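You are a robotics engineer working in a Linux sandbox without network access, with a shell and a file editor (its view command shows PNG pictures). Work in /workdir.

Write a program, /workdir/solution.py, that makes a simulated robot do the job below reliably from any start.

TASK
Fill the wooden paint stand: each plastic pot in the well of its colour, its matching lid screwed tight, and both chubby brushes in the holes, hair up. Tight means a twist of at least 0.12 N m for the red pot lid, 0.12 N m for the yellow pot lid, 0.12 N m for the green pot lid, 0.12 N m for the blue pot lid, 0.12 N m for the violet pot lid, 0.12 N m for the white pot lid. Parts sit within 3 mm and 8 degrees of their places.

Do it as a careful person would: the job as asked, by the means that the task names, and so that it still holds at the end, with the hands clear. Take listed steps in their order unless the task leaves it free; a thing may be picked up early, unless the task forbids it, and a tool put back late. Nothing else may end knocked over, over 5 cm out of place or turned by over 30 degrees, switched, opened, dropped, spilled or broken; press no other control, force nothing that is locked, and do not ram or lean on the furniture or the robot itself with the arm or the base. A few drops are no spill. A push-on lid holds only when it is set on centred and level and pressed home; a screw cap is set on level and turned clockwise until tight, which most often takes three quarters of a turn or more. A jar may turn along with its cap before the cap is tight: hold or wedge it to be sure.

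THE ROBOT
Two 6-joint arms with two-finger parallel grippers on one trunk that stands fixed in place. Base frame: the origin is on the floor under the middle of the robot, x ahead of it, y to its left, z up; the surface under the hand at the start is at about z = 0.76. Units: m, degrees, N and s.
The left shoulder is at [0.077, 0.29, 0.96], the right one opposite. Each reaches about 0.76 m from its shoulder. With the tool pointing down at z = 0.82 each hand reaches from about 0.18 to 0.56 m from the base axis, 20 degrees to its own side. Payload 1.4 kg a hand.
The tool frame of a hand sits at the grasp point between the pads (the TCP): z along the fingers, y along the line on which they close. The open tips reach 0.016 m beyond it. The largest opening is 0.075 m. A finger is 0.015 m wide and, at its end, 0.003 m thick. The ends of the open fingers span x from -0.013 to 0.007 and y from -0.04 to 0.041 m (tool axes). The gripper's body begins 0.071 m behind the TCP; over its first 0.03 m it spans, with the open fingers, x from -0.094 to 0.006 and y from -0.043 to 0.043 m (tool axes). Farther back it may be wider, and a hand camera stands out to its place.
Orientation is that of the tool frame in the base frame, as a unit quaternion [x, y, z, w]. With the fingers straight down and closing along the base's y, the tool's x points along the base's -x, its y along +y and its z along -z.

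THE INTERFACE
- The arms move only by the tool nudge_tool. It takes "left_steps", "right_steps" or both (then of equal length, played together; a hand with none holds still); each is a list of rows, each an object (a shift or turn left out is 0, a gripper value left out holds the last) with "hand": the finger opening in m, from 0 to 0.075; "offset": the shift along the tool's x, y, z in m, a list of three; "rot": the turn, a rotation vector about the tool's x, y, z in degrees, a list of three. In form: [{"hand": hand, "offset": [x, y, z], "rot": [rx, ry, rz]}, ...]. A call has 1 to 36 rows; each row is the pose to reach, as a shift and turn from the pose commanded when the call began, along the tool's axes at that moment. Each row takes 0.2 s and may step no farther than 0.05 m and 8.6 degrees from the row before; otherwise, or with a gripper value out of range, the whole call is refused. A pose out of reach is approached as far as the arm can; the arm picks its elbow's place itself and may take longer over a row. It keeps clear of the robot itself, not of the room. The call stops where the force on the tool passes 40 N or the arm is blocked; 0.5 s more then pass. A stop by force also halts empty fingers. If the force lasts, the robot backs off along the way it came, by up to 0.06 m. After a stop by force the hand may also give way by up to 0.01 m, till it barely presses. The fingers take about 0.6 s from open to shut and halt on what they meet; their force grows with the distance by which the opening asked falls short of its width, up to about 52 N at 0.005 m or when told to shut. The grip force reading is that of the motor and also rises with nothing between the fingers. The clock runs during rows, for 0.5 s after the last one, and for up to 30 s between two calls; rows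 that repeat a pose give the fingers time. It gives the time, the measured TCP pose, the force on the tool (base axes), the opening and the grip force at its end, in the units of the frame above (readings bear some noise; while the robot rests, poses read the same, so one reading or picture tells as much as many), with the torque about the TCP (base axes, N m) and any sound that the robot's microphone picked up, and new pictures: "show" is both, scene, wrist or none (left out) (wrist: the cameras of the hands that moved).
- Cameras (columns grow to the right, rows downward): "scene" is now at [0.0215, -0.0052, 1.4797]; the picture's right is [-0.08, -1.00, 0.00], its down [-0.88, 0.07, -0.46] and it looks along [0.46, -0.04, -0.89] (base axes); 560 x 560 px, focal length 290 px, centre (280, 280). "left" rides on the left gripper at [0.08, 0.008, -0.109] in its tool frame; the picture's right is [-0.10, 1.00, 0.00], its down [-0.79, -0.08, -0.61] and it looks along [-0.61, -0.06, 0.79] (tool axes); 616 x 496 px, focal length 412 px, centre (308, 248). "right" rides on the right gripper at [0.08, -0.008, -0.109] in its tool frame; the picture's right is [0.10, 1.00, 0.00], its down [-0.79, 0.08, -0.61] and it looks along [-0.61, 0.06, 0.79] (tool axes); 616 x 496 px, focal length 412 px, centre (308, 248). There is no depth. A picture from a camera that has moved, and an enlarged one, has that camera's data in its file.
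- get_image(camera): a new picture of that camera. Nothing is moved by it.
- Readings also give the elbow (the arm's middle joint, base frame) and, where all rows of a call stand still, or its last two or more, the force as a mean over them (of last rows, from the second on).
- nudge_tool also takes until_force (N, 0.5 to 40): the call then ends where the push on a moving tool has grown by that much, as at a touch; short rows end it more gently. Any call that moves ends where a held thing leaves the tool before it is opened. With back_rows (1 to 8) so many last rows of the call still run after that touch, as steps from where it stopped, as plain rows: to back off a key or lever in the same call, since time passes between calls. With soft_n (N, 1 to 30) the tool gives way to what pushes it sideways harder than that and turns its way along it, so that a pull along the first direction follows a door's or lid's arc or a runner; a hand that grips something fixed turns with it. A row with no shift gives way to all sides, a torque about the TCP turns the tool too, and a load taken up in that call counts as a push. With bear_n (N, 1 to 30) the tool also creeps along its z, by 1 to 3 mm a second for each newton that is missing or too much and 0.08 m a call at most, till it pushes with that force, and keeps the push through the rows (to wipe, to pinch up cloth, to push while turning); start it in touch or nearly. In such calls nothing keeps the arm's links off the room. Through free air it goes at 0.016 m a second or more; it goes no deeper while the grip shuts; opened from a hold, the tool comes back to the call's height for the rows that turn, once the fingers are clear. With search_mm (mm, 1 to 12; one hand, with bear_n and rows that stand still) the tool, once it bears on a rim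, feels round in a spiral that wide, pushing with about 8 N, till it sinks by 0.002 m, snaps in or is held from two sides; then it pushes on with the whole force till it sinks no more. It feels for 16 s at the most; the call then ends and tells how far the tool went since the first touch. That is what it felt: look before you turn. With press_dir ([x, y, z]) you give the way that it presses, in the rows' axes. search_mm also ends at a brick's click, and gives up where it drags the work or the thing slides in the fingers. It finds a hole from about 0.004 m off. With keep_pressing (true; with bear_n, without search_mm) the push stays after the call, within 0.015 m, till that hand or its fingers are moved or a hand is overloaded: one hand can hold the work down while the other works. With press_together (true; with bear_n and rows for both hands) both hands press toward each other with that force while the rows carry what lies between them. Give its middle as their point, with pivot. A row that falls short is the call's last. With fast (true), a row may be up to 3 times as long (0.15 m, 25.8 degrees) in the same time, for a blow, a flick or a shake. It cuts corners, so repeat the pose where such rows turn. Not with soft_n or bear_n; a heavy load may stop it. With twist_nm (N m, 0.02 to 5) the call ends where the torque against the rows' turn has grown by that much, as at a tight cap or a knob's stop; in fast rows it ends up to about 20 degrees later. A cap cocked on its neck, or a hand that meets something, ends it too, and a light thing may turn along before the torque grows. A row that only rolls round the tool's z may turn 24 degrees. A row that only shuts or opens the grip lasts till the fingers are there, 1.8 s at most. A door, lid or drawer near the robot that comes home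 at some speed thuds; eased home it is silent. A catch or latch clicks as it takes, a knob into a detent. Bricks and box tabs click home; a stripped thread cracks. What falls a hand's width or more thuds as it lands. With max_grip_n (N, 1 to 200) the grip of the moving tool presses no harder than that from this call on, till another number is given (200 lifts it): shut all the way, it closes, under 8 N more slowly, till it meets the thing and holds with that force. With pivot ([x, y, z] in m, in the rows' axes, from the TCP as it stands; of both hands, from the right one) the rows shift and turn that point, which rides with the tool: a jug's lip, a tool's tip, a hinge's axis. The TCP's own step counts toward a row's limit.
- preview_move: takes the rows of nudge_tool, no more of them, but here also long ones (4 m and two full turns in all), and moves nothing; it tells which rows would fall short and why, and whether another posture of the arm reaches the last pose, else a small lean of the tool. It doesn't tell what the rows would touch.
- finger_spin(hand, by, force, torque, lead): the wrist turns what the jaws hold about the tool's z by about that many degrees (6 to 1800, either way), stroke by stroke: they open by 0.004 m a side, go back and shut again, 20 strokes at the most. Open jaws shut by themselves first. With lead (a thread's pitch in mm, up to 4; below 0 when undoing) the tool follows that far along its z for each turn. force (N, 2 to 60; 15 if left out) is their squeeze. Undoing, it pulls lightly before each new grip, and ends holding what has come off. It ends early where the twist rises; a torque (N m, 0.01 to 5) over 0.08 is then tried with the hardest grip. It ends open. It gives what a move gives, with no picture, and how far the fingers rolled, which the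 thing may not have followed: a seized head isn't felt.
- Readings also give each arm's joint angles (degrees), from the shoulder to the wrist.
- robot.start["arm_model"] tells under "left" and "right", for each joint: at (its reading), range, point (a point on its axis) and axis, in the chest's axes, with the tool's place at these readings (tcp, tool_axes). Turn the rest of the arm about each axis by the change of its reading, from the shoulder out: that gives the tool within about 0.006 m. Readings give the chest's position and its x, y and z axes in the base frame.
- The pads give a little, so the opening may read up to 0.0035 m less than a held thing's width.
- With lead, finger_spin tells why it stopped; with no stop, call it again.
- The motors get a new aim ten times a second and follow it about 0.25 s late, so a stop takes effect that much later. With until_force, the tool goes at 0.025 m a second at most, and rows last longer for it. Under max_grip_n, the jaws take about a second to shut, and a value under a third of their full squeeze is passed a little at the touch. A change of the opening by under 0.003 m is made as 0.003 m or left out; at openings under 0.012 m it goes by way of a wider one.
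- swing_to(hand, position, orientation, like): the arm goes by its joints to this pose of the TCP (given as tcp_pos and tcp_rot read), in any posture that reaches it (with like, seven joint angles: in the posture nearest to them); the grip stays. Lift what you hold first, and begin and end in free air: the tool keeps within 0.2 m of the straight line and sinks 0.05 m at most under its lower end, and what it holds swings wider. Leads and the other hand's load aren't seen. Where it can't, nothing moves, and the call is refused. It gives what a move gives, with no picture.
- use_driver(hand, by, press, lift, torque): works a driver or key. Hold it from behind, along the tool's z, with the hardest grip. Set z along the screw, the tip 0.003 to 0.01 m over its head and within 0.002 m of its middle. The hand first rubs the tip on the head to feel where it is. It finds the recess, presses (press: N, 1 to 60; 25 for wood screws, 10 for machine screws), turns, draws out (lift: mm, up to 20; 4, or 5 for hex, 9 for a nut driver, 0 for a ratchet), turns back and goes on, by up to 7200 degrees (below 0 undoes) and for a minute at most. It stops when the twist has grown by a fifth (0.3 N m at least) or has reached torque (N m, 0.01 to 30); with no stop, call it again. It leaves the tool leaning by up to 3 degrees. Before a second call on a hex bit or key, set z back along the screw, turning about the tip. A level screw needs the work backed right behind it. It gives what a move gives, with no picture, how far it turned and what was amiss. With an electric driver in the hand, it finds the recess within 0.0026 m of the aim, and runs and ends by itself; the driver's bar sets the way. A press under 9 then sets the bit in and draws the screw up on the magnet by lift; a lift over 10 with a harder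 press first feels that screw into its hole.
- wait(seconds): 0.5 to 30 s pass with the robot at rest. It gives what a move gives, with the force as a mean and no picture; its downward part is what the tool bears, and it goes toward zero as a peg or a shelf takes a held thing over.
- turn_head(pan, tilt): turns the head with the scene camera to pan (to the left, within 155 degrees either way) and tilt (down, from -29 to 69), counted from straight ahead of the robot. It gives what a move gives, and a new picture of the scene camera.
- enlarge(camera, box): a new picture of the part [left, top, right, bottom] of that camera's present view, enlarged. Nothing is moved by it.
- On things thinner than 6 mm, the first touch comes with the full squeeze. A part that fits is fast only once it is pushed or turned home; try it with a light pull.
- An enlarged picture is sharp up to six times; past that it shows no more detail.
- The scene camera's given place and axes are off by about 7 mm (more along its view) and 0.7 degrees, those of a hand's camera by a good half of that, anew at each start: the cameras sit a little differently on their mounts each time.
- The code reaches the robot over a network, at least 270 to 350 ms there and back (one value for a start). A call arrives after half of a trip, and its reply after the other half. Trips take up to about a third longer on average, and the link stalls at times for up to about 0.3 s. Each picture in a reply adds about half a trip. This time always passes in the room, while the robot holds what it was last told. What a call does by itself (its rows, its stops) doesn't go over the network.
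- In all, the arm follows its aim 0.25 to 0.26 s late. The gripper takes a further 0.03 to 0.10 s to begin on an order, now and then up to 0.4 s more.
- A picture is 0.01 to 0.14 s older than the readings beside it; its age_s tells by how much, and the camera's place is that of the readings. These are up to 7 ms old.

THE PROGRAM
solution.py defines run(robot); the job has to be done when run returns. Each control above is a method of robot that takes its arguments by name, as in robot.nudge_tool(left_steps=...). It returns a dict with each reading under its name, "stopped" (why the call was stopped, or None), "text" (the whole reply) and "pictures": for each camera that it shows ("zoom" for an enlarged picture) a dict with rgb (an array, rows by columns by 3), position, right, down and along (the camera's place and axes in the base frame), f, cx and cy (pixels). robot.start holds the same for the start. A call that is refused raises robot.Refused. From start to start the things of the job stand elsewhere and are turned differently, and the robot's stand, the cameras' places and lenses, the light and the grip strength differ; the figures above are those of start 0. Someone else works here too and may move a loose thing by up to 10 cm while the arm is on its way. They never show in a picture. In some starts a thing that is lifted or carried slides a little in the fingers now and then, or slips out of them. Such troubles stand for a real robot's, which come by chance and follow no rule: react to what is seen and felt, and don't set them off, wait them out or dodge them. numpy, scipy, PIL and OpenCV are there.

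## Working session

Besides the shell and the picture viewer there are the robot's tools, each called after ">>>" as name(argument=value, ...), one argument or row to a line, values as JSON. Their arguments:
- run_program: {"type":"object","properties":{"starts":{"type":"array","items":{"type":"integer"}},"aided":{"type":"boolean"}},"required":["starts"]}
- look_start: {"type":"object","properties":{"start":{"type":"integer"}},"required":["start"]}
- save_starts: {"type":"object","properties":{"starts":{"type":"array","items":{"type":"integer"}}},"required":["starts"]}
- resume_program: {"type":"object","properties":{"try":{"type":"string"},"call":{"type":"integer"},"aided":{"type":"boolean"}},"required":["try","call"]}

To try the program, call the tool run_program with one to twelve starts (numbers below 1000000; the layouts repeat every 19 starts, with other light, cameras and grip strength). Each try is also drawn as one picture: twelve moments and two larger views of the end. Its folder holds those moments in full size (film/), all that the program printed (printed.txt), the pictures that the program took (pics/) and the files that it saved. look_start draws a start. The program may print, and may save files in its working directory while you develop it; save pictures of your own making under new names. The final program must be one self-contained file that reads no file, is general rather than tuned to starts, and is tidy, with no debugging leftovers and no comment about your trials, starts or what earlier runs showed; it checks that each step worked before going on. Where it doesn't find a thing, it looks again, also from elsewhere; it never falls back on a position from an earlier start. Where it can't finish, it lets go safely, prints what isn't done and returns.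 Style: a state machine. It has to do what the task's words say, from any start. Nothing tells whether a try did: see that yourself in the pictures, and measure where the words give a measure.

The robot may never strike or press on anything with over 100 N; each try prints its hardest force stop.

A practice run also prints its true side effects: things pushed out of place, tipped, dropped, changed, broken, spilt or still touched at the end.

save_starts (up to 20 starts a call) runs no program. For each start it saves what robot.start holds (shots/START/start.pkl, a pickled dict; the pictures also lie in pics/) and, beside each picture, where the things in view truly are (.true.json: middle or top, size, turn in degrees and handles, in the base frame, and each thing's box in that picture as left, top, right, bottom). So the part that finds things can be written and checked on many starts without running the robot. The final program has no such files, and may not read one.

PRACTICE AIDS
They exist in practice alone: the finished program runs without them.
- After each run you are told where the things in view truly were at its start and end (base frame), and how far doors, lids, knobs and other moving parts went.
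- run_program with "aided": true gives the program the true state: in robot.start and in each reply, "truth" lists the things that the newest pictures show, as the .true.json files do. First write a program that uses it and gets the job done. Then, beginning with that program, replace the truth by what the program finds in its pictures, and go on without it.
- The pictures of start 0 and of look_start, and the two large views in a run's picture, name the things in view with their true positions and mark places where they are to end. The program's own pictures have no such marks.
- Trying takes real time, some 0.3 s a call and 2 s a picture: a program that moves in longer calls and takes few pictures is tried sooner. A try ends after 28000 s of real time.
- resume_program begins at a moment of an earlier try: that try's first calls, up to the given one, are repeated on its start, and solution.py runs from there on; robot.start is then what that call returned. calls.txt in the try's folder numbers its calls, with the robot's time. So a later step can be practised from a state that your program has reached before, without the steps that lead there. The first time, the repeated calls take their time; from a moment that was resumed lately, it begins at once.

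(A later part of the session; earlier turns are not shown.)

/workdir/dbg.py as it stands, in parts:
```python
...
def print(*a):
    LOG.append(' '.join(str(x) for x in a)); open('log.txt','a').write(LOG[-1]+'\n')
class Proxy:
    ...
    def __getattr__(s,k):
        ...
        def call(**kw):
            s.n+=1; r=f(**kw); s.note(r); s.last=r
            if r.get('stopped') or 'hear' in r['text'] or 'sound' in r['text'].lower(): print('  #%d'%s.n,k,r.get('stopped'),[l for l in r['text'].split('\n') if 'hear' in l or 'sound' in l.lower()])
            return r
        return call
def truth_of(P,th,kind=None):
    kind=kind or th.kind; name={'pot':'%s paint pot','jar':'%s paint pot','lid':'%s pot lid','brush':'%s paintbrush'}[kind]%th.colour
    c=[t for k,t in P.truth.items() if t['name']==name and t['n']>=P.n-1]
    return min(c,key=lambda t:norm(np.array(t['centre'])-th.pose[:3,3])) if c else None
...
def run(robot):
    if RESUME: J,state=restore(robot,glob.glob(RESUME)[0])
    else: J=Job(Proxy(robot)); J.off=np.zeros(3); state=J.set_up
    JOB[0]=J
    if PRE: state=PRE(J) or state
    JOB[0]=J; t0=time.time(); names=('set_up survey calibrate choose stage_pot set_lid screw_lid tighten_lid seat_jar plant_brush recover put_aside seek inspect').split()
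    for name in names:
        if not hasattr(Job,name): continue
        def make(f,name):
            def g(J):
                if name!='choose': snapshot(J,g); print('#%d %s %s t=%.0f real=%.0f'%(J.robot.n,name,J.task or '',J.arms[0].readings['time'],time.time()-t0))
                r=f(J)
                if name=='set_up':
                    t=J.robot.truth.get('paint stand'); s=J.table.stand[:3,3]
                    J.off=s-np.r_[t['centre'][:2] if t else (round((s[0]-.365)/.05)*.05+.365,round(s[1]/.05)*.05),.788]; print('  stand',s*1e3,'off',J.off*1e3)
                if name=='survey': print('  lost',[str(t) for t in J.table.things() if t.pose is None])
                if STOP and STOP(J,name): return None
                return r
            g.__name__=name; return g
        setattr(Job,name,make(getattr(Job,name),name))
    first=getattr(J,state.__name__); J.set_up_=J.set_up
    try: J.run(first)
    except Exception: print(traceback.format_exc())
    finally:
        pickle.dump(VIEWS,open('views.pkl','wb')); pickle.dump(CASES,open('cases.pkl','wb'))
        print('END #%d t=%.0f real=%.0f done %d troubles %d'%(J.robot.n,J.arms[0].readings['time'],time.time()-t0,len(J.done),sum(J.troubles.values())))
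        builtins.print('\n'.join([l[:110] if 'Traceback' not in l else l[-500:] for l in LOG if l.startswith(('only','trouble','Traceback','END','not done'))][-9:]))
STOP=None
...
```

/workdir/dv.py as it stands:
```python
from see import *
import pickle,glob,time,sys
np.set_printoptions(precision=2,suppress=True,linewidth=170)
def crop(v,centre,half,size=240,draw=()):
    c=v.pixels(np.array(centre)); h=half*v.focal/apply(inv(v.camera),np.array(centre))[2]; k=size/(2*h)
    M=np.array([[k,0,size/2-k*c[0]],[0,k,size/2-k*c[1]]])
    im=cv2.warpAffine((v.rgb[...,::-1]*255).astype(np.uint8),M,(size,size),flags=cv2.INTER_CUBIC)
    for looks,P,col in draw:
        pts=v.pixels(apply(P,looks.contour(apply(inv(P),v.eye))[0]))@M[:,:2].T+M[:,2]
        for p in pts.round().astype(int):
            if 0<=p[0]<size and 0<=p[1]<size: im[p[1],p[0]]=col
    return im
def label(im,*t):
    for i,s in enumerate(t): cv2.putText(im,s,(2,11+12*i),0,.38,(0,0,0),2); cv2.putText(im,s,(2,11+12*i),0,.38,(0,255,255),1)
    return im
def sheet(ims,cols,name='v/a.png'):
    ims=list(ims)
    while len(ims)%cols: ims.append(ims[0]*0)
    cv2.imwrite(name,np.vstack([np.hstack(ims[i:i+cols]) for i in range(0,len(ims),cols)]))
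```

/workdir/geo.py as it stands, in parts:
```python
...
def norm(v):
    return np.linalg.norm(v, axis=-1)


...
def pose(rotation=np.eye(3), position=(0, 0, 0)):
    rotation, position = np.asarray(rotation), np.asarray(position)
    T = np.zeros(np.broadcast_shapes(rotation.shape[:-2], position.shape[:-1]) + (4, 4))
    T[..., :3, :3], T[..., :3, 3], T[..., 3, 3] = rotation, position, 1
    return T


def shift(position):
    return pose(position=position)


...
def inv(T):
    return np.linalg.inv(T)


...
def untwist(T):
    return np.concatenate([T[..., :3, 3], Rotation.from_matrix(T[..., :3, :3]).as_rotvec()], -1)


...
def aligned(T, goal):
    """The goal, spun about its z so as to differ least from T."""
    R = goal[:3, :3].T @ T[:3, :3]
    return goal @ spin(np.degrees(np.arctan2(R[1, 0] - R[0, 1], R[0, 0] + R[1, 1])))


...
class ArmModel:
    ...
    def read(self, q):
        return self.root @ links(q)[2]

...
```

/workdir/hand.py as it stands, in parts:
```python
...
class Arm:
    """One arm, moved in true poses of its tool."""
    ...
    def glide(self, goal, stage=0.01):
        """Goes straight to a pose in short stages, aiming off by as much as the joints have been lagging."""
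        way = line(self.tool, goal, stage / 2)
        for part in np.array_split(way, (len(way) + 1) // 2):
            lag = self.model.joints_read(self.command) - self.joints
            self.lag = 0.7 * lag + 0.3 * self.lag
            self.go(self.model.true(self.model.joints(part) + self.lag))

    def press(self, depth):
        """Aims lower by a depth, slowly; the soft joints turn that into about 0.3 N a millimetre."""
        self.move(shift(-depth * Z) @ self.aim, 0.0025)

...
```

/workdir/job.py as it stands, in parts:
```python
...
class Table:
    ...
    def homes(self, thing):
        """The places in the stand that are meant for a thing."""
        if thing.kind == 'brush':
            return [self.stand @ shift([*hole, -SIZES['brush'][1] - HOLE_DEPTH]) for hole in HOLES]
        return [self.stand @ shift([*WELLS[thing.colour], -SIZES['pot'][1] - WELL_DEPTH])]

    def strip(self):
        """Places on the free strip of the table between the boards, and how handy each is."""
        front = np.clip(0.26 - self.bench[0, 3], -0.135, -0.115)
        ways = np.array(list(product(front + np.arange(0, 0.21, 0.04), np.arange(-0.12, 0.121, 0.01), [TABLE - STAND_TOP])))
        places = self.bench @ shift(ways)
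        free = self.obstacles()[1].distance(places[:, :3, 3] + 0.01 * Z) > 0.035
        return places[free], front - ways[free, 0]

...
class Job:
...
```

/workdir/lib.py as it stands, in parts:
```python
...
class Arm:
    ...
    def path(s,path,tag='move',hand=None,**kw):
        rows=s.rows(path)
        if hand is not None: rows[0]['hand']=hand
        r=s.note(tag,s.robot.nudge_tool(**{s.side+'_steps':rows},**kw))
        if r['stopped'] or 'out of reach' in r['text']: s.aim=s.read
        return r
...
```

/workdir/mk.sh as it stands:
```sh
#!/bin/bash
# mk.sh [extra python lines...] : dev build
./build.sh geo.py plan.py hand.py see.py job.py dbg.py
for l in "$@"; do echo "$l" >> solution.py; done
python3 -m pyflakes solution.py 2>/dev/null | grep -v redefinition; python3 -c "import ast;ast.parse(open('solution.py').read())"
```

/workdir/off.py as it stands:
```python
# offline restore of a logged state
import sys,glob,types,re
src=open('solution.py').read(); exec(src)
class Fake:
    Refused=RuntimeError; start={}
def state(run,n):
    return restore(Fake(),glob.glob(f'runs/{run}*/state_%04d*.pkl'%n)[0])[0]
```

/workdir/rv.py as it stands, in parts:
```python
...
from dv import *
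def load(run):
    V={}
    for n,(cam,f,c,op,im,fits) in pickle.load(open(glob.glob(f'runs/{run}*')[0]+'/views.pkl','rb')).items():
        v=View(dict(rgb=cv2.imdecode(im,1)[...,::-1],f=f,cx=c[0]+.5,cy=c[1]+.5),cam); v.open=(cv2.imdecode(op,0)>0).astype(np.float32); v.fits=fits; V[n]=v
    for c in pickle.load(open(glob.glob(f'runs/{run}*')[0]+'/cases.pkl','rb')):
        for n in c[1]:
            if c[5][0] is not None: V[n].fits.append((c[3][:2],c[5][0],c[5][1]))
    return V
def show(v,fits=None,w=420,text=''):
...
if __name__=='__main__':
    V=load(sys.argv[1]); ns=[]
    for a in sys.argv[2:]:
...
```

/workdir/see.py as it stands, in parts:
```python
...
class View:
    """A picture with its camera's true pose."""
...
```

```bash
cd /workdir && cat log.txt | cut -c1-520; rm log.txt; echo "print=builtins.print" >> off.py
```

```text
113 13_screw_lid.pkl [0.2447, -0.0426, 0.86] [53.2, 21.8, 0.0, 106.0, 49.3, 88.6, 3.1] cmd [246.  -41.2 862.5] 0.0526 [-1.2, -1.9, 0.1]
    time: 252.1 | left_tcp_pos: [0.1451, 0.5585, 0.9982] | left_tcp_rot: [-0.587, 0.81, -0.002, -0.002] | left_force: [-0.1, -0.2, 0.1] | left_moment: [0.02, 0.0, -0.01] | left_grip_width: 0.0517 | left_gripper_force: 0.0 | left_joint angles: [-71.8, 10.0, 0.0, 89.6, 80.7, 89.9, 0.0] | left_elbow: [0.0809, 0.3621, 1.22] | right_tcp_pos: [0.2447, -0.0426, 0.86] | right_tcp_rot: [-0.423, 0.905, 0.022, 0.017] | right_force: [
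160 0160_recover.pkl [0.2502, -0.0344, 0.8319] [61.6, 21.7, 0.0, 113.8, 44.1, 89.4, -76.6] cmd [250.8 -35.6 780.9] 0.0 [0.1, 0.2, 0.7]
    time: 340.6 | left_tcp_pos: [0.1446, 0.5582, 0.9988] | left_tcp_rot: [-0.587, 0.81, -0.001, -0.001] | left_force: [-0.2, 0.6, 0.5] | left_mean force: [0.08, 0.2, 0.05] | left_moment: [0.06, 0.01, -0.01] | left_grip_width: 0.0517 | left_gripper_force: 0.1 | left_joint angles: [-71.9, 9.8, 0.0, 89.6, 80.7, 90.0, 0.0] | left_elbow: [0.08, 0.3621, 1.2201] | right_tcp_pos: [0.2502, -0.0344, 0.8319] | right_tcp_rot: [0.934, 
170 0170_recover.pkl [0.0876, -0.0131, 0.8852] [92.7, 8.5, 0.0, 117.4, 53.3, 89.5, -75.9] cmd [250.2 -32.6 857.4] 0.0529 [0.4, 1.6, -0.5]
    time: 367.8 | left_tcp_pos: [0.1446, 0.5581, 0.999] | left_tcp_rot: [-0.587, 0.81, -0.001, -0.001] | left_force: [-0.3, 0.1, 0.4] | left_mean force: [-0.1, 0.24, -0.36] | left_moment: [0.03, 0.01, -0.01] | left_grip_width: 0.0517 | left_gripper_force: 0.0 | left_joint angles: [-71.9, 9.8, 0.0, 89.6, 80.8, 90.0, 0.0] | left_elbow: [0.08, 0.3621, 1.2201] | right_tcp_pos: [0.0876, -0.0131, 0.8852] | right_tcp_rot: [0.995,
241 0241_recover.pkl [0.0669, 0.0709, 0.8853] [83.5, 29.1, 0.0, 89.5, 60.3, 89.8, 51.6] cmd [247.9  64.  856.9] 0.0356 [-0.6, -0.5, -0.6]
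    time: 509.8 | left_tcp_pos: [0.1433, 0.5571, 1.0005] | left_tcp_rot: [-0.589, 0.808, -0.001, 0.0] | left_force: [0.3, 0.3, -0.1] | left_mean force: [0.25, 0.1, -0.03] | left_moment: [-0.06, -0.02, 0.02] | left_grip_width: 0.0515 | left_gripper_force: 0.1 | left_joint angles: [-72.1, 9.5, 0.0, 89.7, 80.9, 89.9, 0.1] | left_elbow: [0.079, 0.36, 1.22] | right_tcp_pos: [0.0669, 0.0709, 0.8853] | right_tcp_rot: [-0.275, 0.9
```

```bash
cd /workdir && python3 - <<'EOF'
s=open('dbg.py').read()
a=s.index("            if r.get('stopped') or 'hear'"); b=s.index("            return r\n        return call")
s=s[:a]+"""            odd=[l for l in r['text'].split('\\n') if l.strip() and not l.startswith(('time:','left_','right_','chest','head pan'))]
            if odd and k not in('enlarge','get_image','turn_head'): print('  #%d SAYS'%s.n,k,' | '.join(odd)[:400])
"""+s[b:]
s+='''
_nudge=Arm.nudge
def nudge(arm,rows,**o):
    r=_nudge(arm,rows,**o); d=untwist(inv(arm.command)@arm.read)
    if norm(d[:3])>(.04 if arm.load else .016) or norm(d[3:])>.1: print('  #%d LAG'%arm.robot.n,arm.side,'cmd',arm.command[:3,3]*1e3,'read',arm.read[:3,3]*1e3,'deg',np.degrees(d[3:]),'q',np.degrees(arm.joints))
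    return r
Arm.nudge=nudge
'''
open('dbg.py','w').write(s)
EOF
./mk.sh "RESUME='/workdir/runs/030_start11/state_0113*.pkl'" "STOP=lambda J,n:n=='tighten_lid' or sum(J.troubles.values())>0"
```

```text
(no output)
```

>>> resume_program(
  try="030_start11",
  call=113,
  aided=true,
)

```text
start 11: the program ran to its end; ended at 341 s after 47 calls; force stops 0; side effects: none; picture: runs/032_start11/film.png
truly, at the start (base frame, m): red paint pot middle [0.43, 0.5, 0.787], turned 111.0 degrees; yellow paint pot middle [0.333, 0.472, 0.787], turned 168.0 degrees; green paint pot middle [0.251, 0.334, 0.787], turned -138.0 degrees; blue paint pot middle [0.354, 0.328, 0.787], turned -69.0 degrees; violet paint pot middle [0.27, 0.484, 0.787], turned -163.0 degrees; white paint pot middle [0.277, 0.398, 0.787], turned -73.0 degrees; chubby paintbrush middle [0.333, 0.259, 0.784], turned -95.0 degrees; chubby paintbrush middle [0.316, -0.163, 0.784], turned -85.0 degrees; red pot lid middle [0.297, -0.29, 0.774], turned -108.0 degrees; yellow pot lid middle [0.413, -0.396, 0.774], turned -67.0 degrees; green pot lid middle [0.326, -0.365, 0.774], turned -3.0 degrees; blue pot lid middle [0.349, -0.217, 0.774], turned 108.0 degrees; violet pot lid middle [0.414, -0.214, 0.773], turned -17.0 degrees; white pot lid middle [0.241, -0.386, 0.773], turned -3.0 degrees; paint stand middle [0.365, 0.05, 0.774], turned -90.0 degrees; paint pot board middle [0.343, 0.372, 0.771], turned -95.0 degrees
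truly, at the end (base frame, m): red paint pot middle [0.252, -0.036, 0.779], turned -3.0 degrees; yellow paint pot middle [0.333, 0.472, 0.787], turned 168.0 degrees; green paint pot middle [0.251, 0.334, 0.787], turned -138.0 degrees; blue paint pot middle [0.354, 0.328, 0.787], turned -69.0 degrees; violet paint pot middle [0.27, 0.484, 0.787], turned -163.0 degrees; white paint pot middle [0.277, 0.398, 0.787], turned -73.0 degrees; chubby paintbrush middle [0.333, 0.259, 0.784], turned -95.0 degrees; chubby paintbrush middle [0.316, -0.163, 0.784], turned -85.0 degrees; red pot lid middle [0.252, -0.036, 0.798], turned -93.0 degrees; paint stand middle [0.365, 0.05, 0.774], turned -90.0 degrees; lid board middle [0.326, -0.273, 0.771], turned -85.0 degrees; wide flat paintbrush middle [0.513, -0.069, 0.794], turned 64.0 degrees; mixing cup middle [0.532, -0.036, 0.775], turned -91.0 degrees; violet paint jar middle [0.555, 0.033, 0.779], turned -98.0 degrees; grass painting middle [0.561, 0.049, 0.76], its own corners [[0.487, 0.153, 0.76], [0.49, -0.058, 0.76], [0.638, -0.055, 0.76], [0.637, 0.155, 0.76]], 100% lying open; paint pot board middle [0.343, 0.372, 0.771], turned -95.0 degrees
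not done: red
not done: green
not done: violet
not done: yellow
not done: blue
not done: white
not done: chubby brush
not done: chubby brush
END #160 t=341 real=41 done 0 troubles 1
```

```bash
cd /workdir && cat runs/032_start11/log.txt | cut -c1-420 | head -24
```

```text
#113 screw_lid red t=252 real=0
  #114 SAYS nudge_tool right joints allow a turn about the tool's z of: [120.0, -120.0]
  #115 SAYS nudge_tool right joints allow a turn about the tool's z of: [200.0, -40.0]
  #118 SAYS nudge_tool right joints allow a turn about the tool's z of: [200.0, -40.0]
  #119 SAYS nudge_tool right joints allow a turn about the tool's z of: [200.0, -40.0]
  #120 SAYS nudge_tool right joints allow a turn about the tool's z of: [200.0, -40.0]
  #121 SAYS nudge_tool right joints allow a turn about the tool's z of: [200.0, -40.0]
  #122 SAYS nudge_tool right joints allow a turn about the tool's z of: [200.0, -40.0]
  #123 SAYS nudge_tool right joints allow a turn about the tool's z of: [200.0, -40.0]
  #124 SAYS nudge_tool right joints allow a turn about the tool's z of: [200.0, -40.0]
  #125 SAYS nudge_tool right joints allow a turn about the tool's z of: [200.0, 0.0]
  #126 SAYS nudge_tool right joints allow a turn about the tool's z of: [200.0, -40.0]
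  #127 SAYS nudge_tool right hand out of reach, approached as far as the arm can: row 3 (row 3: the arm would meet the robot's body; short by 0.005 m and 0.0 degrees) | right joints allow a turn about the tool's z of: [200.0, 0.0]
  #128 SAYS nudge_tool right joints allow a turn about the tool's z of: [70.0, -170.0]
  #129 SAYS nudge_tool right joints allow a turn about the tool's z of: [10.0, -230.0]
  #130 SAYS nudge_tool right joints allow a turn about the tool's z of: [10.0, -230.0]
  #131 SAYS nudge_tool right joints allow a turn about the tool's z of: [10.0, -230.0]
  #131 LAG right cmd [252.  -34.  814.2] read [252.1 -33.5 839.3] deg [ 0.1 -0.1  0.3] q [ 46.2  16.9 119.   43.4  -1.3 105.8]
  #132 SAYS nudge_tool right joints allow a turn about the tool's z of: [140.0, -100.0]
  #132 LAG right cmd [251.2 -33.  824. ] read [252.5 -33.5 848.6] deg [0.1 0.1 0.5] q [ 56.6  26.7 102.   50.7  -0.5 -21. ]
  #133 SAYS nudge_tool right joints allow a turn about the tool's z of: [200.0, -40.0]
  #133 LAG right cmd [251.  -32.9 824. ] read [251.4 -33.2 849.2] deg [-0.1 -0.2  0.2] q [ 61.4  20.1 111.5  47.8  -0.9 -76.5]
  #134 SAYS nudge_tool right joints allow a turn about the tool's z of: [200.0, -40.0]
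  #134 LAG right cmd [250.8 -33.2 825.1] read [251.3 -33.5 851.9] deg [ 0.2 -0.1  0.1] q [ 61.4  19.6 111.5  48.2  -0.8 -76.6]
```

```bash
cd /workdir && sed -i "s/'chest','head pan'))\]/'chest','head pan','left joints allow','right joints allow'))]/" dbg.py && python3 - <<'EOF'
s=open('dbg.py').read()
s=s.replace("if l.startswith(('only','trouble','Traceback','END','not done'))][-9:]","if l.startswith(('only','trouble','Traceback','END'))][-6:]")
open('dbg.py','w').write(s)
EOF
./mk.sh "RESUME='/workdir/runs/030_start4/state_0050*.pkl'" "STOP=lambda J,n:n=='stage_pot' or sum(J.troubles.values())>0"; python3 rv.py 030_start4 57-77
```

```text
(no output)
```

>>> resume_program(
  try="030_start4",
  call=50,
  aided=true,
)

```text
start 4: the program ran to its end; ended at 214 s after 37 calls; force stops 0; side effects: pot red is still touched; picture: runs/033_start4/film.png
truly, at the start (base frame, m): red paint pot middle [0.355, 0.428, 0.778], turned 88.0 degrees; yellow paint pot middle [0.447, 0.48, 0.787], turned -113.0 degrees; green paint pot middle [0.488, 0.306, 0.787], turned 171.0 degrees; blue paint pot middle [0.554, 0.311, 0.787], turned -4.0 degrees; violet paint pot middle [0.509, 0.484, 0.787], turned 169.0 degrees; white paint pot middle [0.393, 0.332, 0.787], turned -170.0 degrees; chubby paintbrush middle [0.462, 0.261, 0.784], turned -97.0 degrees; chubby paintbrush middle [0.485, -0.138, 0.784], turned -93.0 degrees; red pot lid middle [0.394, -0.219, 0.774], turned -176.0 degrees; yellow pot lid middle [0.572, -0.391, 0.77], turned 62.0 degrees; green pot lid middle [0.385, -0.386, 0.771], turned 81.0 degrees; blue pot lid middle [0.46, -0.324, 0.774], turned -169.0 degrees; violet pot lid middle [0.476, -0.182, 0.774], turned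 -93.0 degrees; white pot lid middle [0.579, -0.269, 0.771], turned 169.0 degrees; paint pot board middle [0.476, 0.374, 0.771], turned -97.0 degrees; paint stand middle [0.515, 0.05, 0.774], turned -90.0 degrees
truly, at the end (base frame, m): red paint pot middle [0.516, -0.017, 0.934], turned 90.0 degrees; yellow paint pot middle [0.447, 0.48, 0.787], turned -113.0 degrees; green paint pot middle [0.488, 0.306, 0.787], turned 171.0 degrees; blue paint pot middle [0.554, 0.311, 0.787], turned -4.0 degrees; violet paint pot middle [0.509, 0.484, 0.787], turned 169.0 degrees; white paint pot middle [0.393, 0.332, 0.787], turned -170.0 degrees; chubby paintbrush middle [0.462, 0.261, 0.784], turned -97.0 degrees; chubby paintbrush middle [0.485, -0.138, 0.784], turned -93.0 degrees; green pot lid middle [0.385, -0.386, 0.771], turned 81.0 degrees; white pot lid middle [0.579, -0.269, 0.771], turned 169.0 degrees; paint stand middle [0.515, 0.05, 0.774], turned -90.0 degrees; wide flat paintbrush middle [0.663, -0.069, 0.794], turned 64.0 degrees; mixing cup middle [0.682, -0.036, 0.775], turned -91.0 degrees; violet paint jar middle [0.705, 0.033, 0.779], turned -98.0 degrees; lid board middle [0.479, -0.249, 0.771], turned -93.0 degrees; grass painting middle [0.711, 0.05, 0.76], its own corners [[0.637, 0.153, 0.76], [0.64, -0.058, 0.76], [0.788, -0.054, 0.76], [0.787, 0.155, 0.76]], 100% lying open
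truly, parts that move: pen drawer slides from 0 (shut) to 320 (open) mm: 0 at the start, 0 to 0 on the way, 0 at the end
trouble: the right hand does not hold the red pot
END #87 t=214 real=51 done 0 troubles 1
```

```bash
cd /workdir && cat runs/033_start4/log.txt | cut -c1-320 | head -24
```

```text
#50 stage_pot red t=136 real=0
  #54 rest red pot 1 [346.5 421.9 781.9] m0.85 err [-1.   3.1  3.9] tilt 92/90
  #57 rest red pot 2 [345.7 423.4 783. ] m0.87 err [-1.8  4.7  5. ] tilt 91/90
  #64 take left red pot grip [1.5 0.  6.9] lean 60/0.0 w 34.7
  #67 held left red pot 1 moved [-1.4  0.6  2.3] 0.0 deg m0.89 err [0.4 3.2 4.5] tilt 91/90
  #74 held left red pot 1 moved [-5.5  4.6 -0.4] 2.6 deg m0.83 err [ 1.9 -0.1 -2.5] tilt 91/90
  #78 held left red pot 2 moved [-8.7  7.1 -2. ] 1.2 deg m0.77 err [ 3.7  3.8 -4.9] tilt 89/90
trouble: the right hand does not hold the red pot
#85 recover red t=211 real=49
not done: red
not done: green
not done: violet
not done: yellow
not done: blue
not done: white
not done: chubby brush
not done: chubby brush
END #87 t=214 real=51 done 0 troubles 1
```

View /workdir/v/a.png

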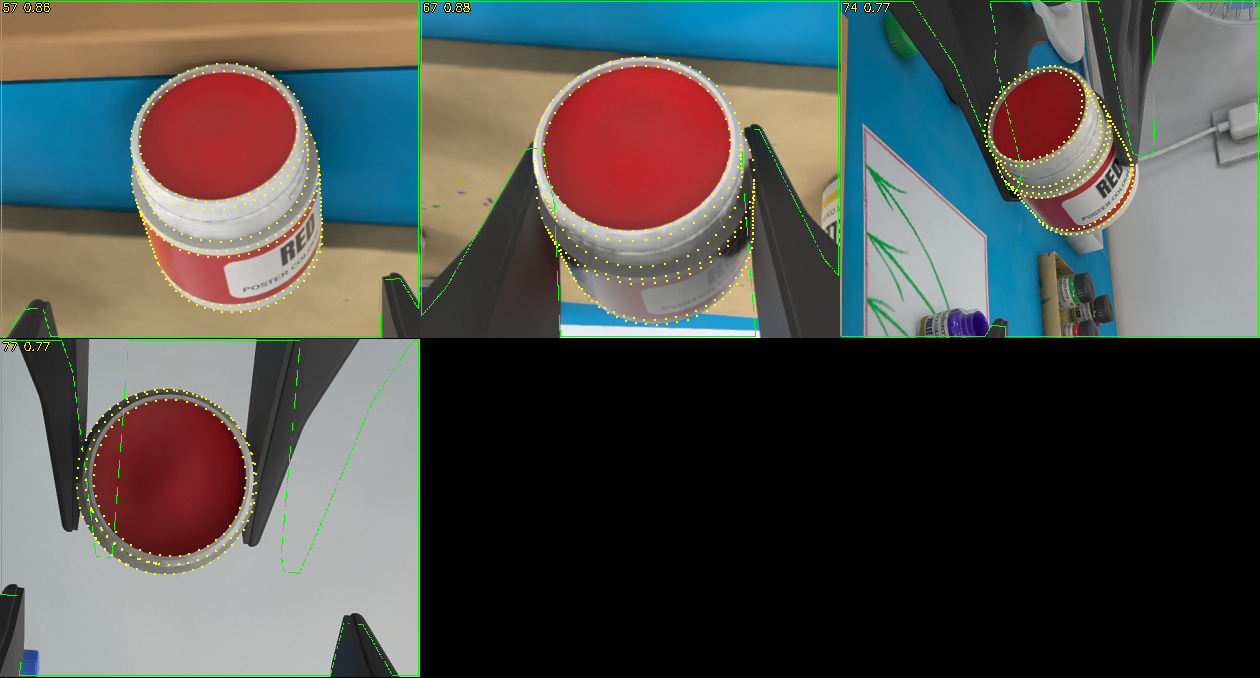

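```bash
cd /workdir && python3 - <<'EOF'
exec(open('off.py').read())
J=state('033',85); L,R=J.arms; pot=L.load
print('right opening',R.opening,'force',R.readings['right_force'],R.readings['left_force'])
print('pot in right', (inv(R.tool)@pot.pose)[:3,2:]*[1,1e3])
print('left tool in pot\n',np.round((inv(pot.pose)@pot.pose@inv(L.grip))[:3]*[1,1,1,1e3],2).tolist())
print('right tool in pot\n',np.round((inv(pot.pose)@R.tool)[:3]*[1,1,1,1e3],2).tolist())
print('lag',untwist(inv(R.aim)@R.tool)*1e3, np.degrees(R.joints), np.degrees(L.joints))
EOF
```

```text
right opening 0.044 force [0.2, -0.8, 0.4] [0.3, 0.2, 0.0]
pot in right [[ 0.5  4.7]
 [ 0.  -0.1]
 [-0.9  0.4]]
left tool in pot
 [[0.5, -0.0, 0.87, -8.01], [-0.0, -1.0, 0.0, 0.63], [0.87, -0.0, -0.5, 4.5]]
right tool in pot
 [[-0.86, -0.0, -0.5, 4.28], [-0.0, 1.0, 0.0, 0.12], [0.5, 0.0, -0.86, -2.03]]
lag [ -0.6   3.3   0.2 -10.5   4.4  -5.7] [ 25.   43.3 121.6 -69.6  -4.2  90.7] [-21.   45.3 113.7 -70.6  37.2 -91.8]
```

```bash
cd /workdir && python3 - <<'EOF'
exec(open('off.py').read())
import os
for run in ('030_start4','030_start6','030_start2','030_start0','030_start5'):
  for f in sorted(glob.glob('runs/%s/state_*'%run)):
    D=pickle.load(open(f,'rb')); r=D['readings']
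    for a in D['arms']:
        s=a['side']; rd=pose(Rotation.from_quat(r[s+'_tcp_rot']).as_matrix(),r[s+'_tcp_pos']); d=untwist(inv(a['command'])@rd)
        if norm(d[:3])>.011 or norm(d[3:])>.05: print(run[4:],os.path.basename(f)[6:-4],s,'cmd',a['command'][:3,3]*1e3,'read',rd[:3,3]*1e3,np.degrees(d[3:]))
EOF
sed -n '/^#1405/,/^#1472/p' runs/030_start4/log.txt | cut -c1-150; python3 rv.py 030_start4 1410-1471 1650-1700
```

```text
start4 1287_recover left cmd [469.8 -49.7 898. ] read [470.3 -50.2 913.7] [-0.6 -1.4 -1.8]
start4 1287_survey left cmd [469.8 -49.7 898. ] read [470.3 -50.2 913.7] [-0.6 -1.4 -1.8]
start4 1472_stage_pot right cmd [ 143.4 -556.7 1000. ] read [ 150.5 -556.1  991.2] [-1.7  0.5 -0.2]
start4 1555_recover right cmd [431.3 -45.2 826.1] read [442.3 -37.7 843.1] [-0.1 -4.2 -0. ]
start4 1555_survey right cmd [431.3 -45.2 826.1] read [442.3 -37.7 843.1] [-0.1 -4.2 -0. ]
start4 1555_tighten_lid right cmd [431.3 -45.2 826.1] read [442.3 -37.7 843.1] [-0.1 -4.2 -0. ]
start4 1560_stage_pot right cmd [ 143.4 -556.7 1000. ] read [ 147.3 -551.7  988.4] [-1.7  1.7 -0.2]
start4 1613_recover right cmd [424.8 -44.2 803.1] read [435.8 -39.  816.5] [ 1.5  1.7 -0.1]
start4 1613_survey right cmd [424.8 -44.2 803.1] read [435.8 -39.  816.5] [ 1.5  1.7 -0.1]
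start4 1619_stage_pot right cmd [ 143.4 -556.7 1000. ] read [ 149.4 -555.8  990.7] [-1.5  0.5 -0.8]
start6 1321_recover right cmd [ 654.1 -146.2  849.1] read [ 657.4 -174.5  862.2] [ 0.1 -3.6  1.4]
start6 1321_survey right cmd [ 654.1 -146.2  849.1] read [ 657.4 -174.5  862.2] [ 0.1 -3.6  1.4]
start2 1319_recover right cmd [486.2 -96.7 897.3] read [ 465.3 -102.7  906.5] [-2.5  1.8  5.6]
start2 1319_survey right cmd [486.2 -96.7 897.3] read [ 465.3 -102.7  906.5] [-2.5  1.8  5.6]
start0 1594_tighten_lid right cmd [272.8 -22.  857.6] read [268.  -26.  855.3] [ 0.9  0.1 -7.5]
start0 1663_recover right cmd [345.3 -27.7 982.5] read [340.3 -20.6 987.5] [-0.4  7.7 -2.1]
start0 1663_survey right cmd [345.3 -27.7 982.5] read [340.3 -20.6 987.5] [-0.4  7.7 -2.1]
start0 1668_stage_pot right cmd [ 143.4 -556.7 1000. ] read [ 210.2 -570.2 1000.5] [-0.8 -0.3 -7.4]
start0 1678_screw_lid right cmd [293.3 -37.5 853.6] read [291.4 -38.6 853.2] [ 1.7  0.1 -7.3]
start0 1723_tighten_lid right cmd [289.6  -4.7 858.2] read [283.8  -7.6 856.5] [ 0.8  0.1 -7.5]
start0 1817_recover right cmd [337.3 -31.4 987.1] read [333.6 -26.8 991.3] [-0.3  7.9 -1.9]
start5 1177_recover left cmd [ 406.2 -189.5  897.7] read [ 406.7 -191.3  911. ] [ 0.4 -2.  -0.5]
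start5 1177_survey left cmd [ 406.2 -189.5  897.7] read [ 406.7 -191.3  911. ] [ 0.4 -2.  -0.5]
#1405 screw_lid red t=2868 real=1597
  #1466 held right red jar 1 moved [-1.2  0.4  0.6] 0.6 deg m0.82 err [-0.1 -0.3 -1.7] tilt 1/1
#1466 tighten_lid red t=3005 real=1668
  #1467 nudge_tool stopped in row 24 (right hand): the arm was blocked; the commanded pose is now the measured one []
trouble: the right arm stopped in row 24 (right hand): the arm was blocked; the commanded pose is now the measured one
#1467 recover red t=3012 real=1673
#1467 survey red t=3012 real=1673
  lost []
#1472 stage_pot red t=3020 real=1680
```

View /workdir/v/a.png

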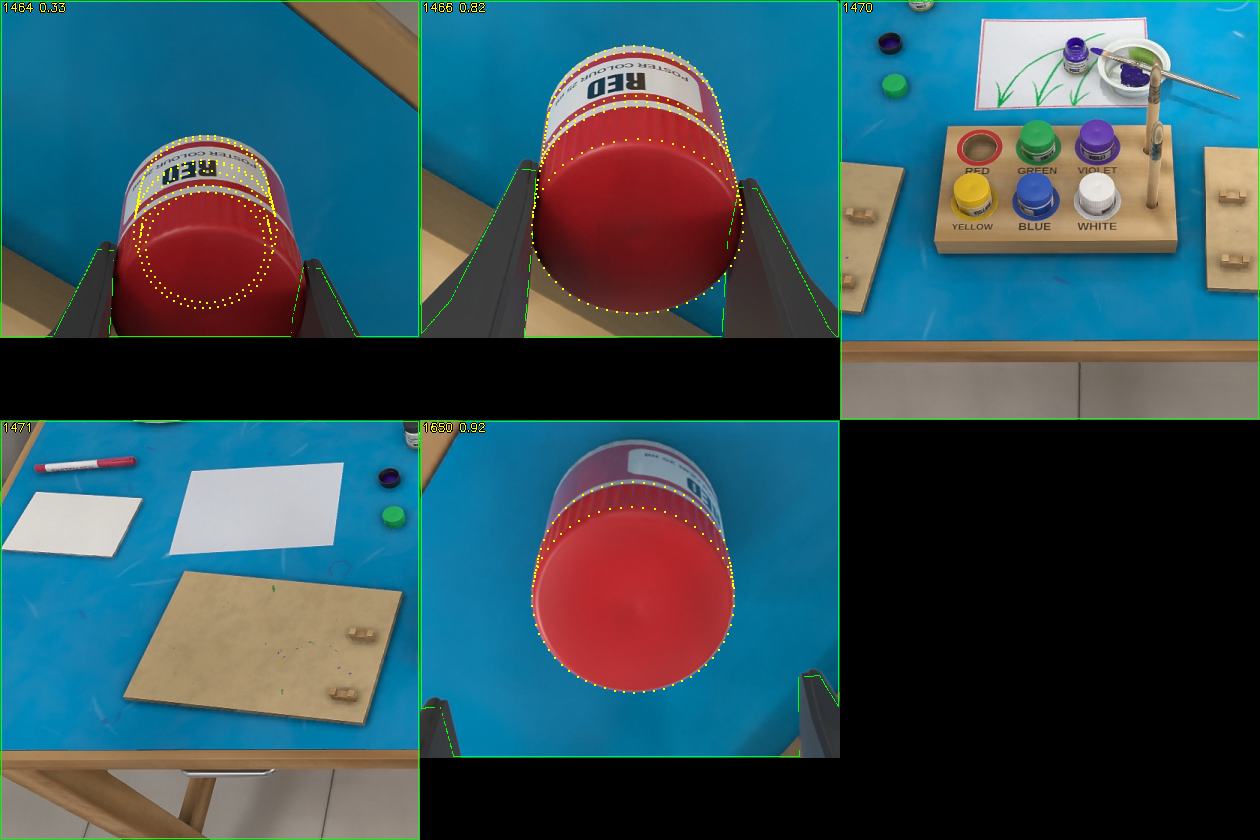

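```bash
cd /workdir && cat > t26.py <<'EOF'
from rv import *
ims=[]
for run,ns in (('030_start2',(1190,)),('030_start6',(1305,)),('030_start5',None),('030_start4',(1217,1338))):
    V=load(run)
    if ns is None:
        import re
        L=open(glob.glob(f'runs/{run}*')[0]+'/log.txt').read()
        ns=[int(x) for x in re.findall(r'INSPECT chubby.*\n#(\d+)',L)]
    for n in ns: ims.append(show(V[n],w=420,text=run[4:]+' %d'%n))
sheet(ims,3)
EOF
python3 t26.py
```

```text
bash:  5542 Killed                     python3 t26.py
```

View /workdir/v/a.png

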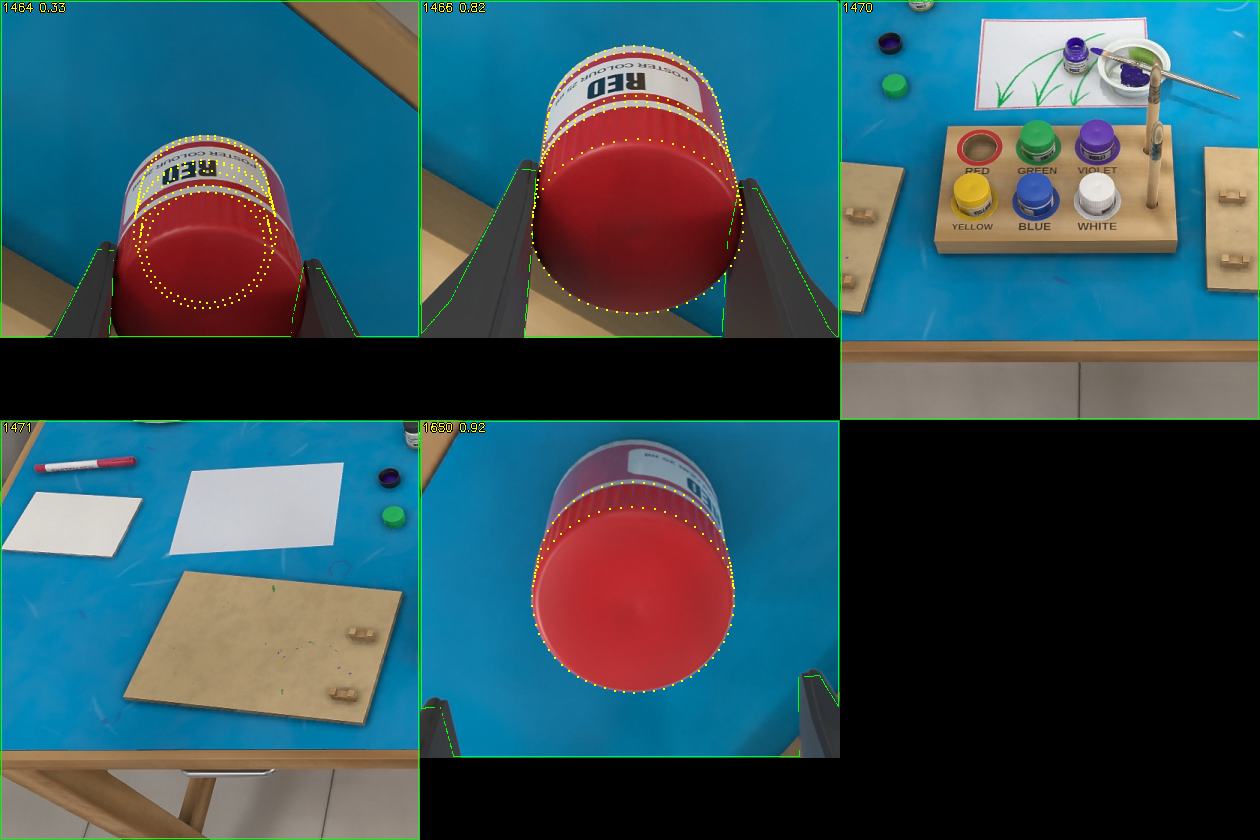

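```bash
cd /workdir && python3 - <<'EOF'
s=open('rv.py').read()
s=s.replace("def load(run):","def load(run,want=lambda n:True):").replace("""        v=View(dict(""","""        if not want(n): continue
        v=View(dict(""").replace("if c[5][0] is not None: V[n]","if c[5][0] is not None and n in V: V[n]")
s=s.replace("""    V=load(sys.argv[1]); ns=[]""","""    rs=[tuple(map(int,(a+'-'+a).split('-')[:2])) for a in sys.argv[2:]]
    V=load(sys.argv[1],lambda n:any(lo<=n<=hi for lo,hi in rs)); ns=[]""")
open('rv.py','w').write(s)
EOF
cat > t26.py <<'EOF'
from rv import *
import re
ims=[]
for run,ns in (('030_start2',(1190,)),('030_start6',(1305,)),('030_start5',None),('030_start4',(1217,1338))):
    if ns is None:
        L=open(glob.glob(f'runs/{run}*')[0]+'/log.txt').read()
        ns=[int(x) for x in re.findall(r'INSPECT chubby.*\n#(\d+)',L)]
    V=load(run,lambda n:n in ns)
    for n in ns: ims.append(show(V[n],w=420,text=run[4:]+' %d'%n))
sheet(ims,3)
EOF
python3 t26.py; free -g | head -2
```

```text
               total        used        free      shared  buff/cache   available
Mem:               3           0           3           0           0           3
```

View /workdir/v/a.png

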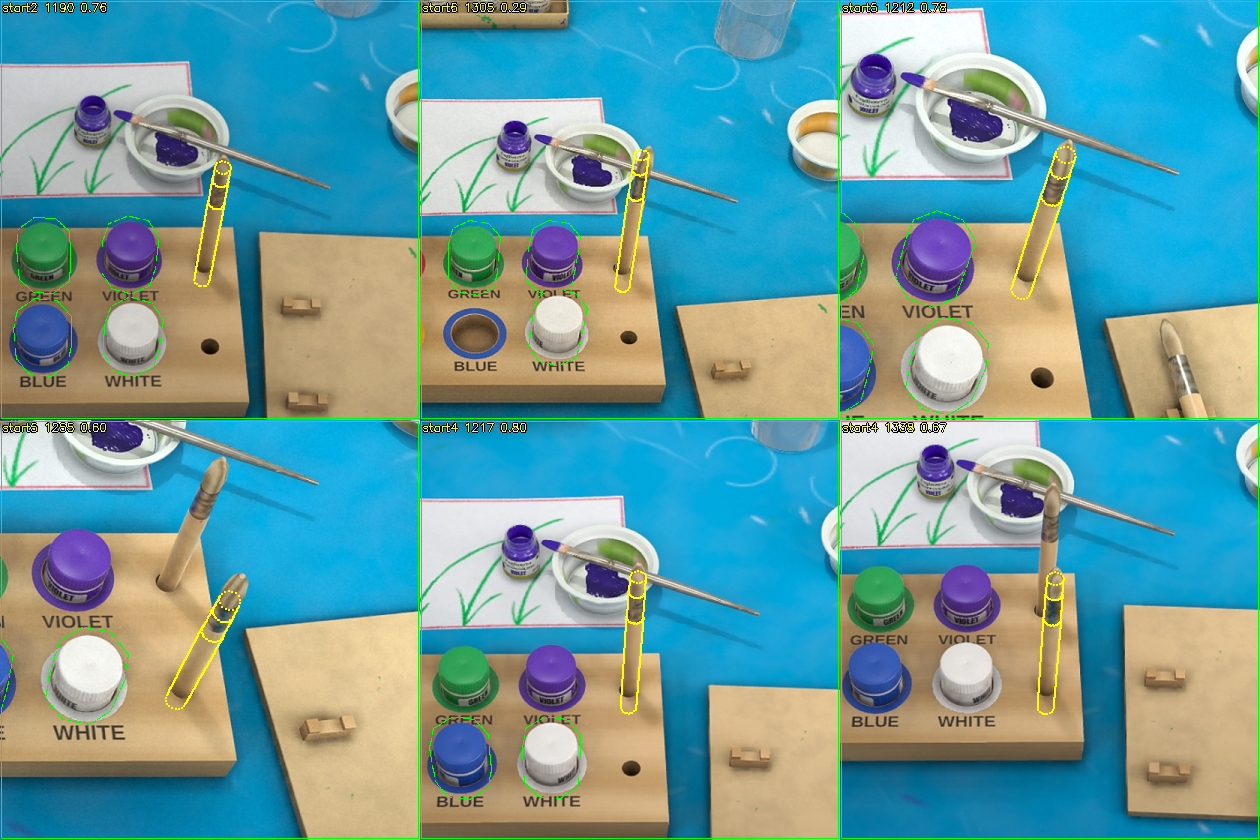

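```bash
cd /workdir && sed -n '/^#1220/,/^#1287/p' runs/030_start4/log.txt | cut -c1-130 | grep -v "^#"; sed -n '/^#1216/,/^#1305/p' runs/030_start6/log.txt | cut -c1-130 | tail -14; python3 rv.py 030_start4 1238-1264
```

```text
  #1225 rest chubby brush 1 [455.5 257.8 783.2] m0.79 err [ 1.   6.  -0.8] tilt 90/90
  #1228 rest chubby brush 2 [454.3 254.7 785. ] m0.83 err [-0.1  2.9  1. ] tilt 90/90
  #1235 take left chubby brush grip [41.2  0.   5.8] lean -90/0.0 w 10.2
  #1245 anchor [-1.1 -0.1  0.8] [0.2 0.1 0.1]
  #1246 held left chubby brush 2 moved [ 4.6 -0.5  0.3] 1.5 deg m0.52 err [-1.4 -0.8 -2.6] tilt 1/1
  #1249 INSERT left chubby brush False [ 2.7 -1.6 20.2] tilt 2.3 grip [45.8 -0.5  6.1] lean -91/1.1 w 10.2
  #1255 anchor [-1.1 -0.4  0.8] [0.2 0.  0.1]
  #1256 held left chubby brush 2 moved [ 0.4 -0.3 -0.2] 0.5 deg m0.58 err [-1.3 -1.2 -1.8] tilt 2/4
  #1258 INSERT left chubby brush False [ 2.  -1.6 19.7] tilt 1.8 grip [46.1 -0.8  5.9] lean -91/1.3 w 10.2
  #1264 anchor [-1.  -0.2  1.3] [ 0.2 -0.   0.1]
  #1265 held left chubby brush 2 moved [-0.  -1.4 -1. ] 1.5 deg m0.59 err [-2.1 -3.3 -2.4] tilt 1/3
  #1267 INSERT left chubby brush False [ 1.4 -1.2 19.8] tilt 1.4 grip [46.1 -2.3  4.9] lean -92/2.6 w 10.2
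  #1273 anchor [-1.1 -0.3  0.9] [ 0.3 -0.   0.1]
  #1274 held left chubby brush 2 moved [ 0.  -1.7 -1.4] 1.6 deg m0.58 err [-2.8 -4.5 -1.9] tilt 2/5
  #1277 INSERT left chubby brush False [ 2.5 -1.6 19.6] tilt 2.1 grip [46.2 -3.9  3.5] lean -93/4.0 w 10.2
  #1283 anchor [-1.1 -0.5  0.8] [0.2 0.  0.1]
  #1284 held left chubby brush 2 moved [-0.5 -1.7 -1. ] 1.4 deg m0.62 err [-3.9 -5.7 -1.9] tilt 2/6
  #1287 INSERT left chubby brush False [ 1.6  0.5 19.7] tilt 2.1 grip [45.6 -5.6  2.5] lean -94/5.2 w 10.2
trouble: the chubby brush does not go into its hole
  #1265 INSERT left chubby brush False [ 0.6 -0.3 18.8] tilt 0.5 grip [41.8  4.6 21.8] lean -67/-0.7 w 10.2
  #1272 anchor [-1.6 -2.2  2.3] [-0.  0.  0.]
  #1274 held left chubby brush 2 moved [ 0.7 -0.3 -0.4] 0.2 deg m0.82 err [ 0.1  1.5 -1.3] tilt 1/1
  #1276 INSERT left chubby brush False [ 0.7 -1.  19.9] tilt 0.4 grip [42.6  4.4 21.4] lean -67/-0.8 w 10.2
  #1283 anchor [-2.4 -3.8  4. ] [ 0.  -0.  -0.3]
  #1285 held left chubby brush 2 moved [-2.1 -1.2 -0.4] 0.2 deg m0.84 err [-0.4  0.6  0.5] tilt 0/1
  #1288 INSERT left chubby brush False [ 0.4 -1.6 20.7] tilt 0.7 grip [40.5  3.2 21. ] lean -67/-0.7 w 10.2
  #1294 anchor [ 0.6 -0.5  0.4] [ 0.1 -0.  -0.1]
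  #1295 held left chubby brush 2 moved [2.4 0.7 0.6] 0.5 deg m0.81 err [-0.   0.8 -1.9] tilt 1/1
  #1299 INSERT left chubby brush True [ 1.4  0.6 -1.3] tilt 0.2 grip [42.9  3.9 21.6] lean -67/-0.7 w 10.2
  SEATED chubby brush off [-0.1 -1.   1. ] tilt 0
#1302 inspect chubby brush t=2577 real=1454
trouble: the chubby brush is not seen in its place
#1305 recover chubby brush t=2587 real=1458
```

View /workdir/v/a.png

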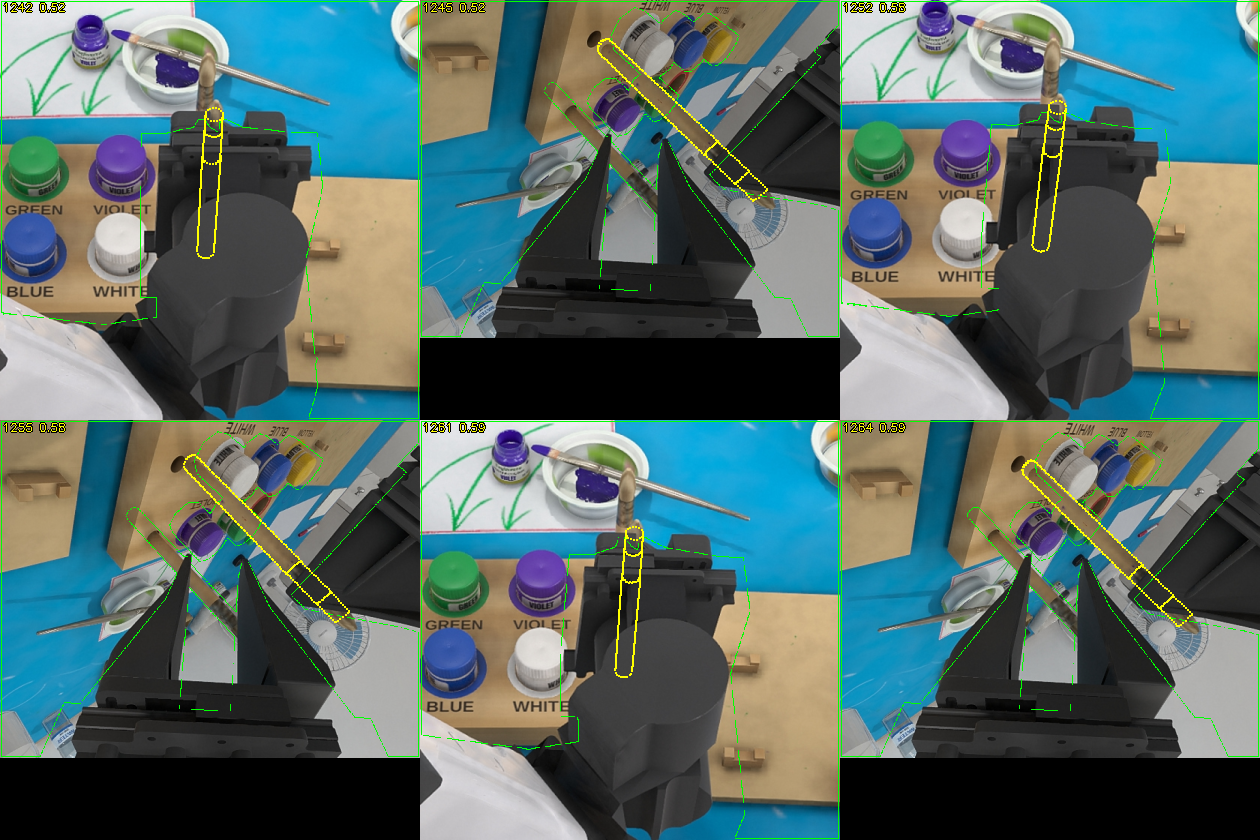

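```bash
cd /workdir && cat > x5.py <<'EOF'
def insert(self, arm, goal, depth, attempt):
    beside = np.array([[0,0,0],[.003,0,0],[0,-.0035,0],[-.003,.003,0]][attempt])
    aim=shift(beside + (depth + 0.004) * Z) @ aligned(arm.load_pose, goal)
    for k in range(4):
        arm.glide(aim @ inv(arm.grip), 0.005); print('   glide err',(arm.load_pose-aim)[:3,3]*1e3)
    J=self; P=J.robot; P.get_image(camera=arm.side); t=truth_of(P,arm.load,'lid'); print('   truth-home',(np.array(t['centre'])+J.off-J.table.homes(arm.load)[0][:3,3])*1e3,'goal-home',(goal-J.table.homes(arm.load)[0])[:3,3]*1e3)
    arm.press(0.012)
    print('   pressed',(arm.load_pose-goal)[:3,3]*1e3)
    r=arm.nudge([{}]*3,bear_n=5,search_mm=5,press_dir=(arm.read[:3,:3].T@-Z).tolist())
    print('   searched',(arm.load_pose-goal)[:3,3]*1e3,'t',r['time'],r['stopped'],'cmd-read',(arm.command-arm.read)[:3,3]*1e3)
    arm.command=arm.read
    return False
Job.insert=insert
EOF
./mk.sh "$(cat x5.py)" "RESUME='/workdir/runs/030_start6/state_0196*.pkl'" "STOP=lambda J,n:n=='stage_pot' or sum(J.troubles.values())>0"
```

```text
(no output)
```

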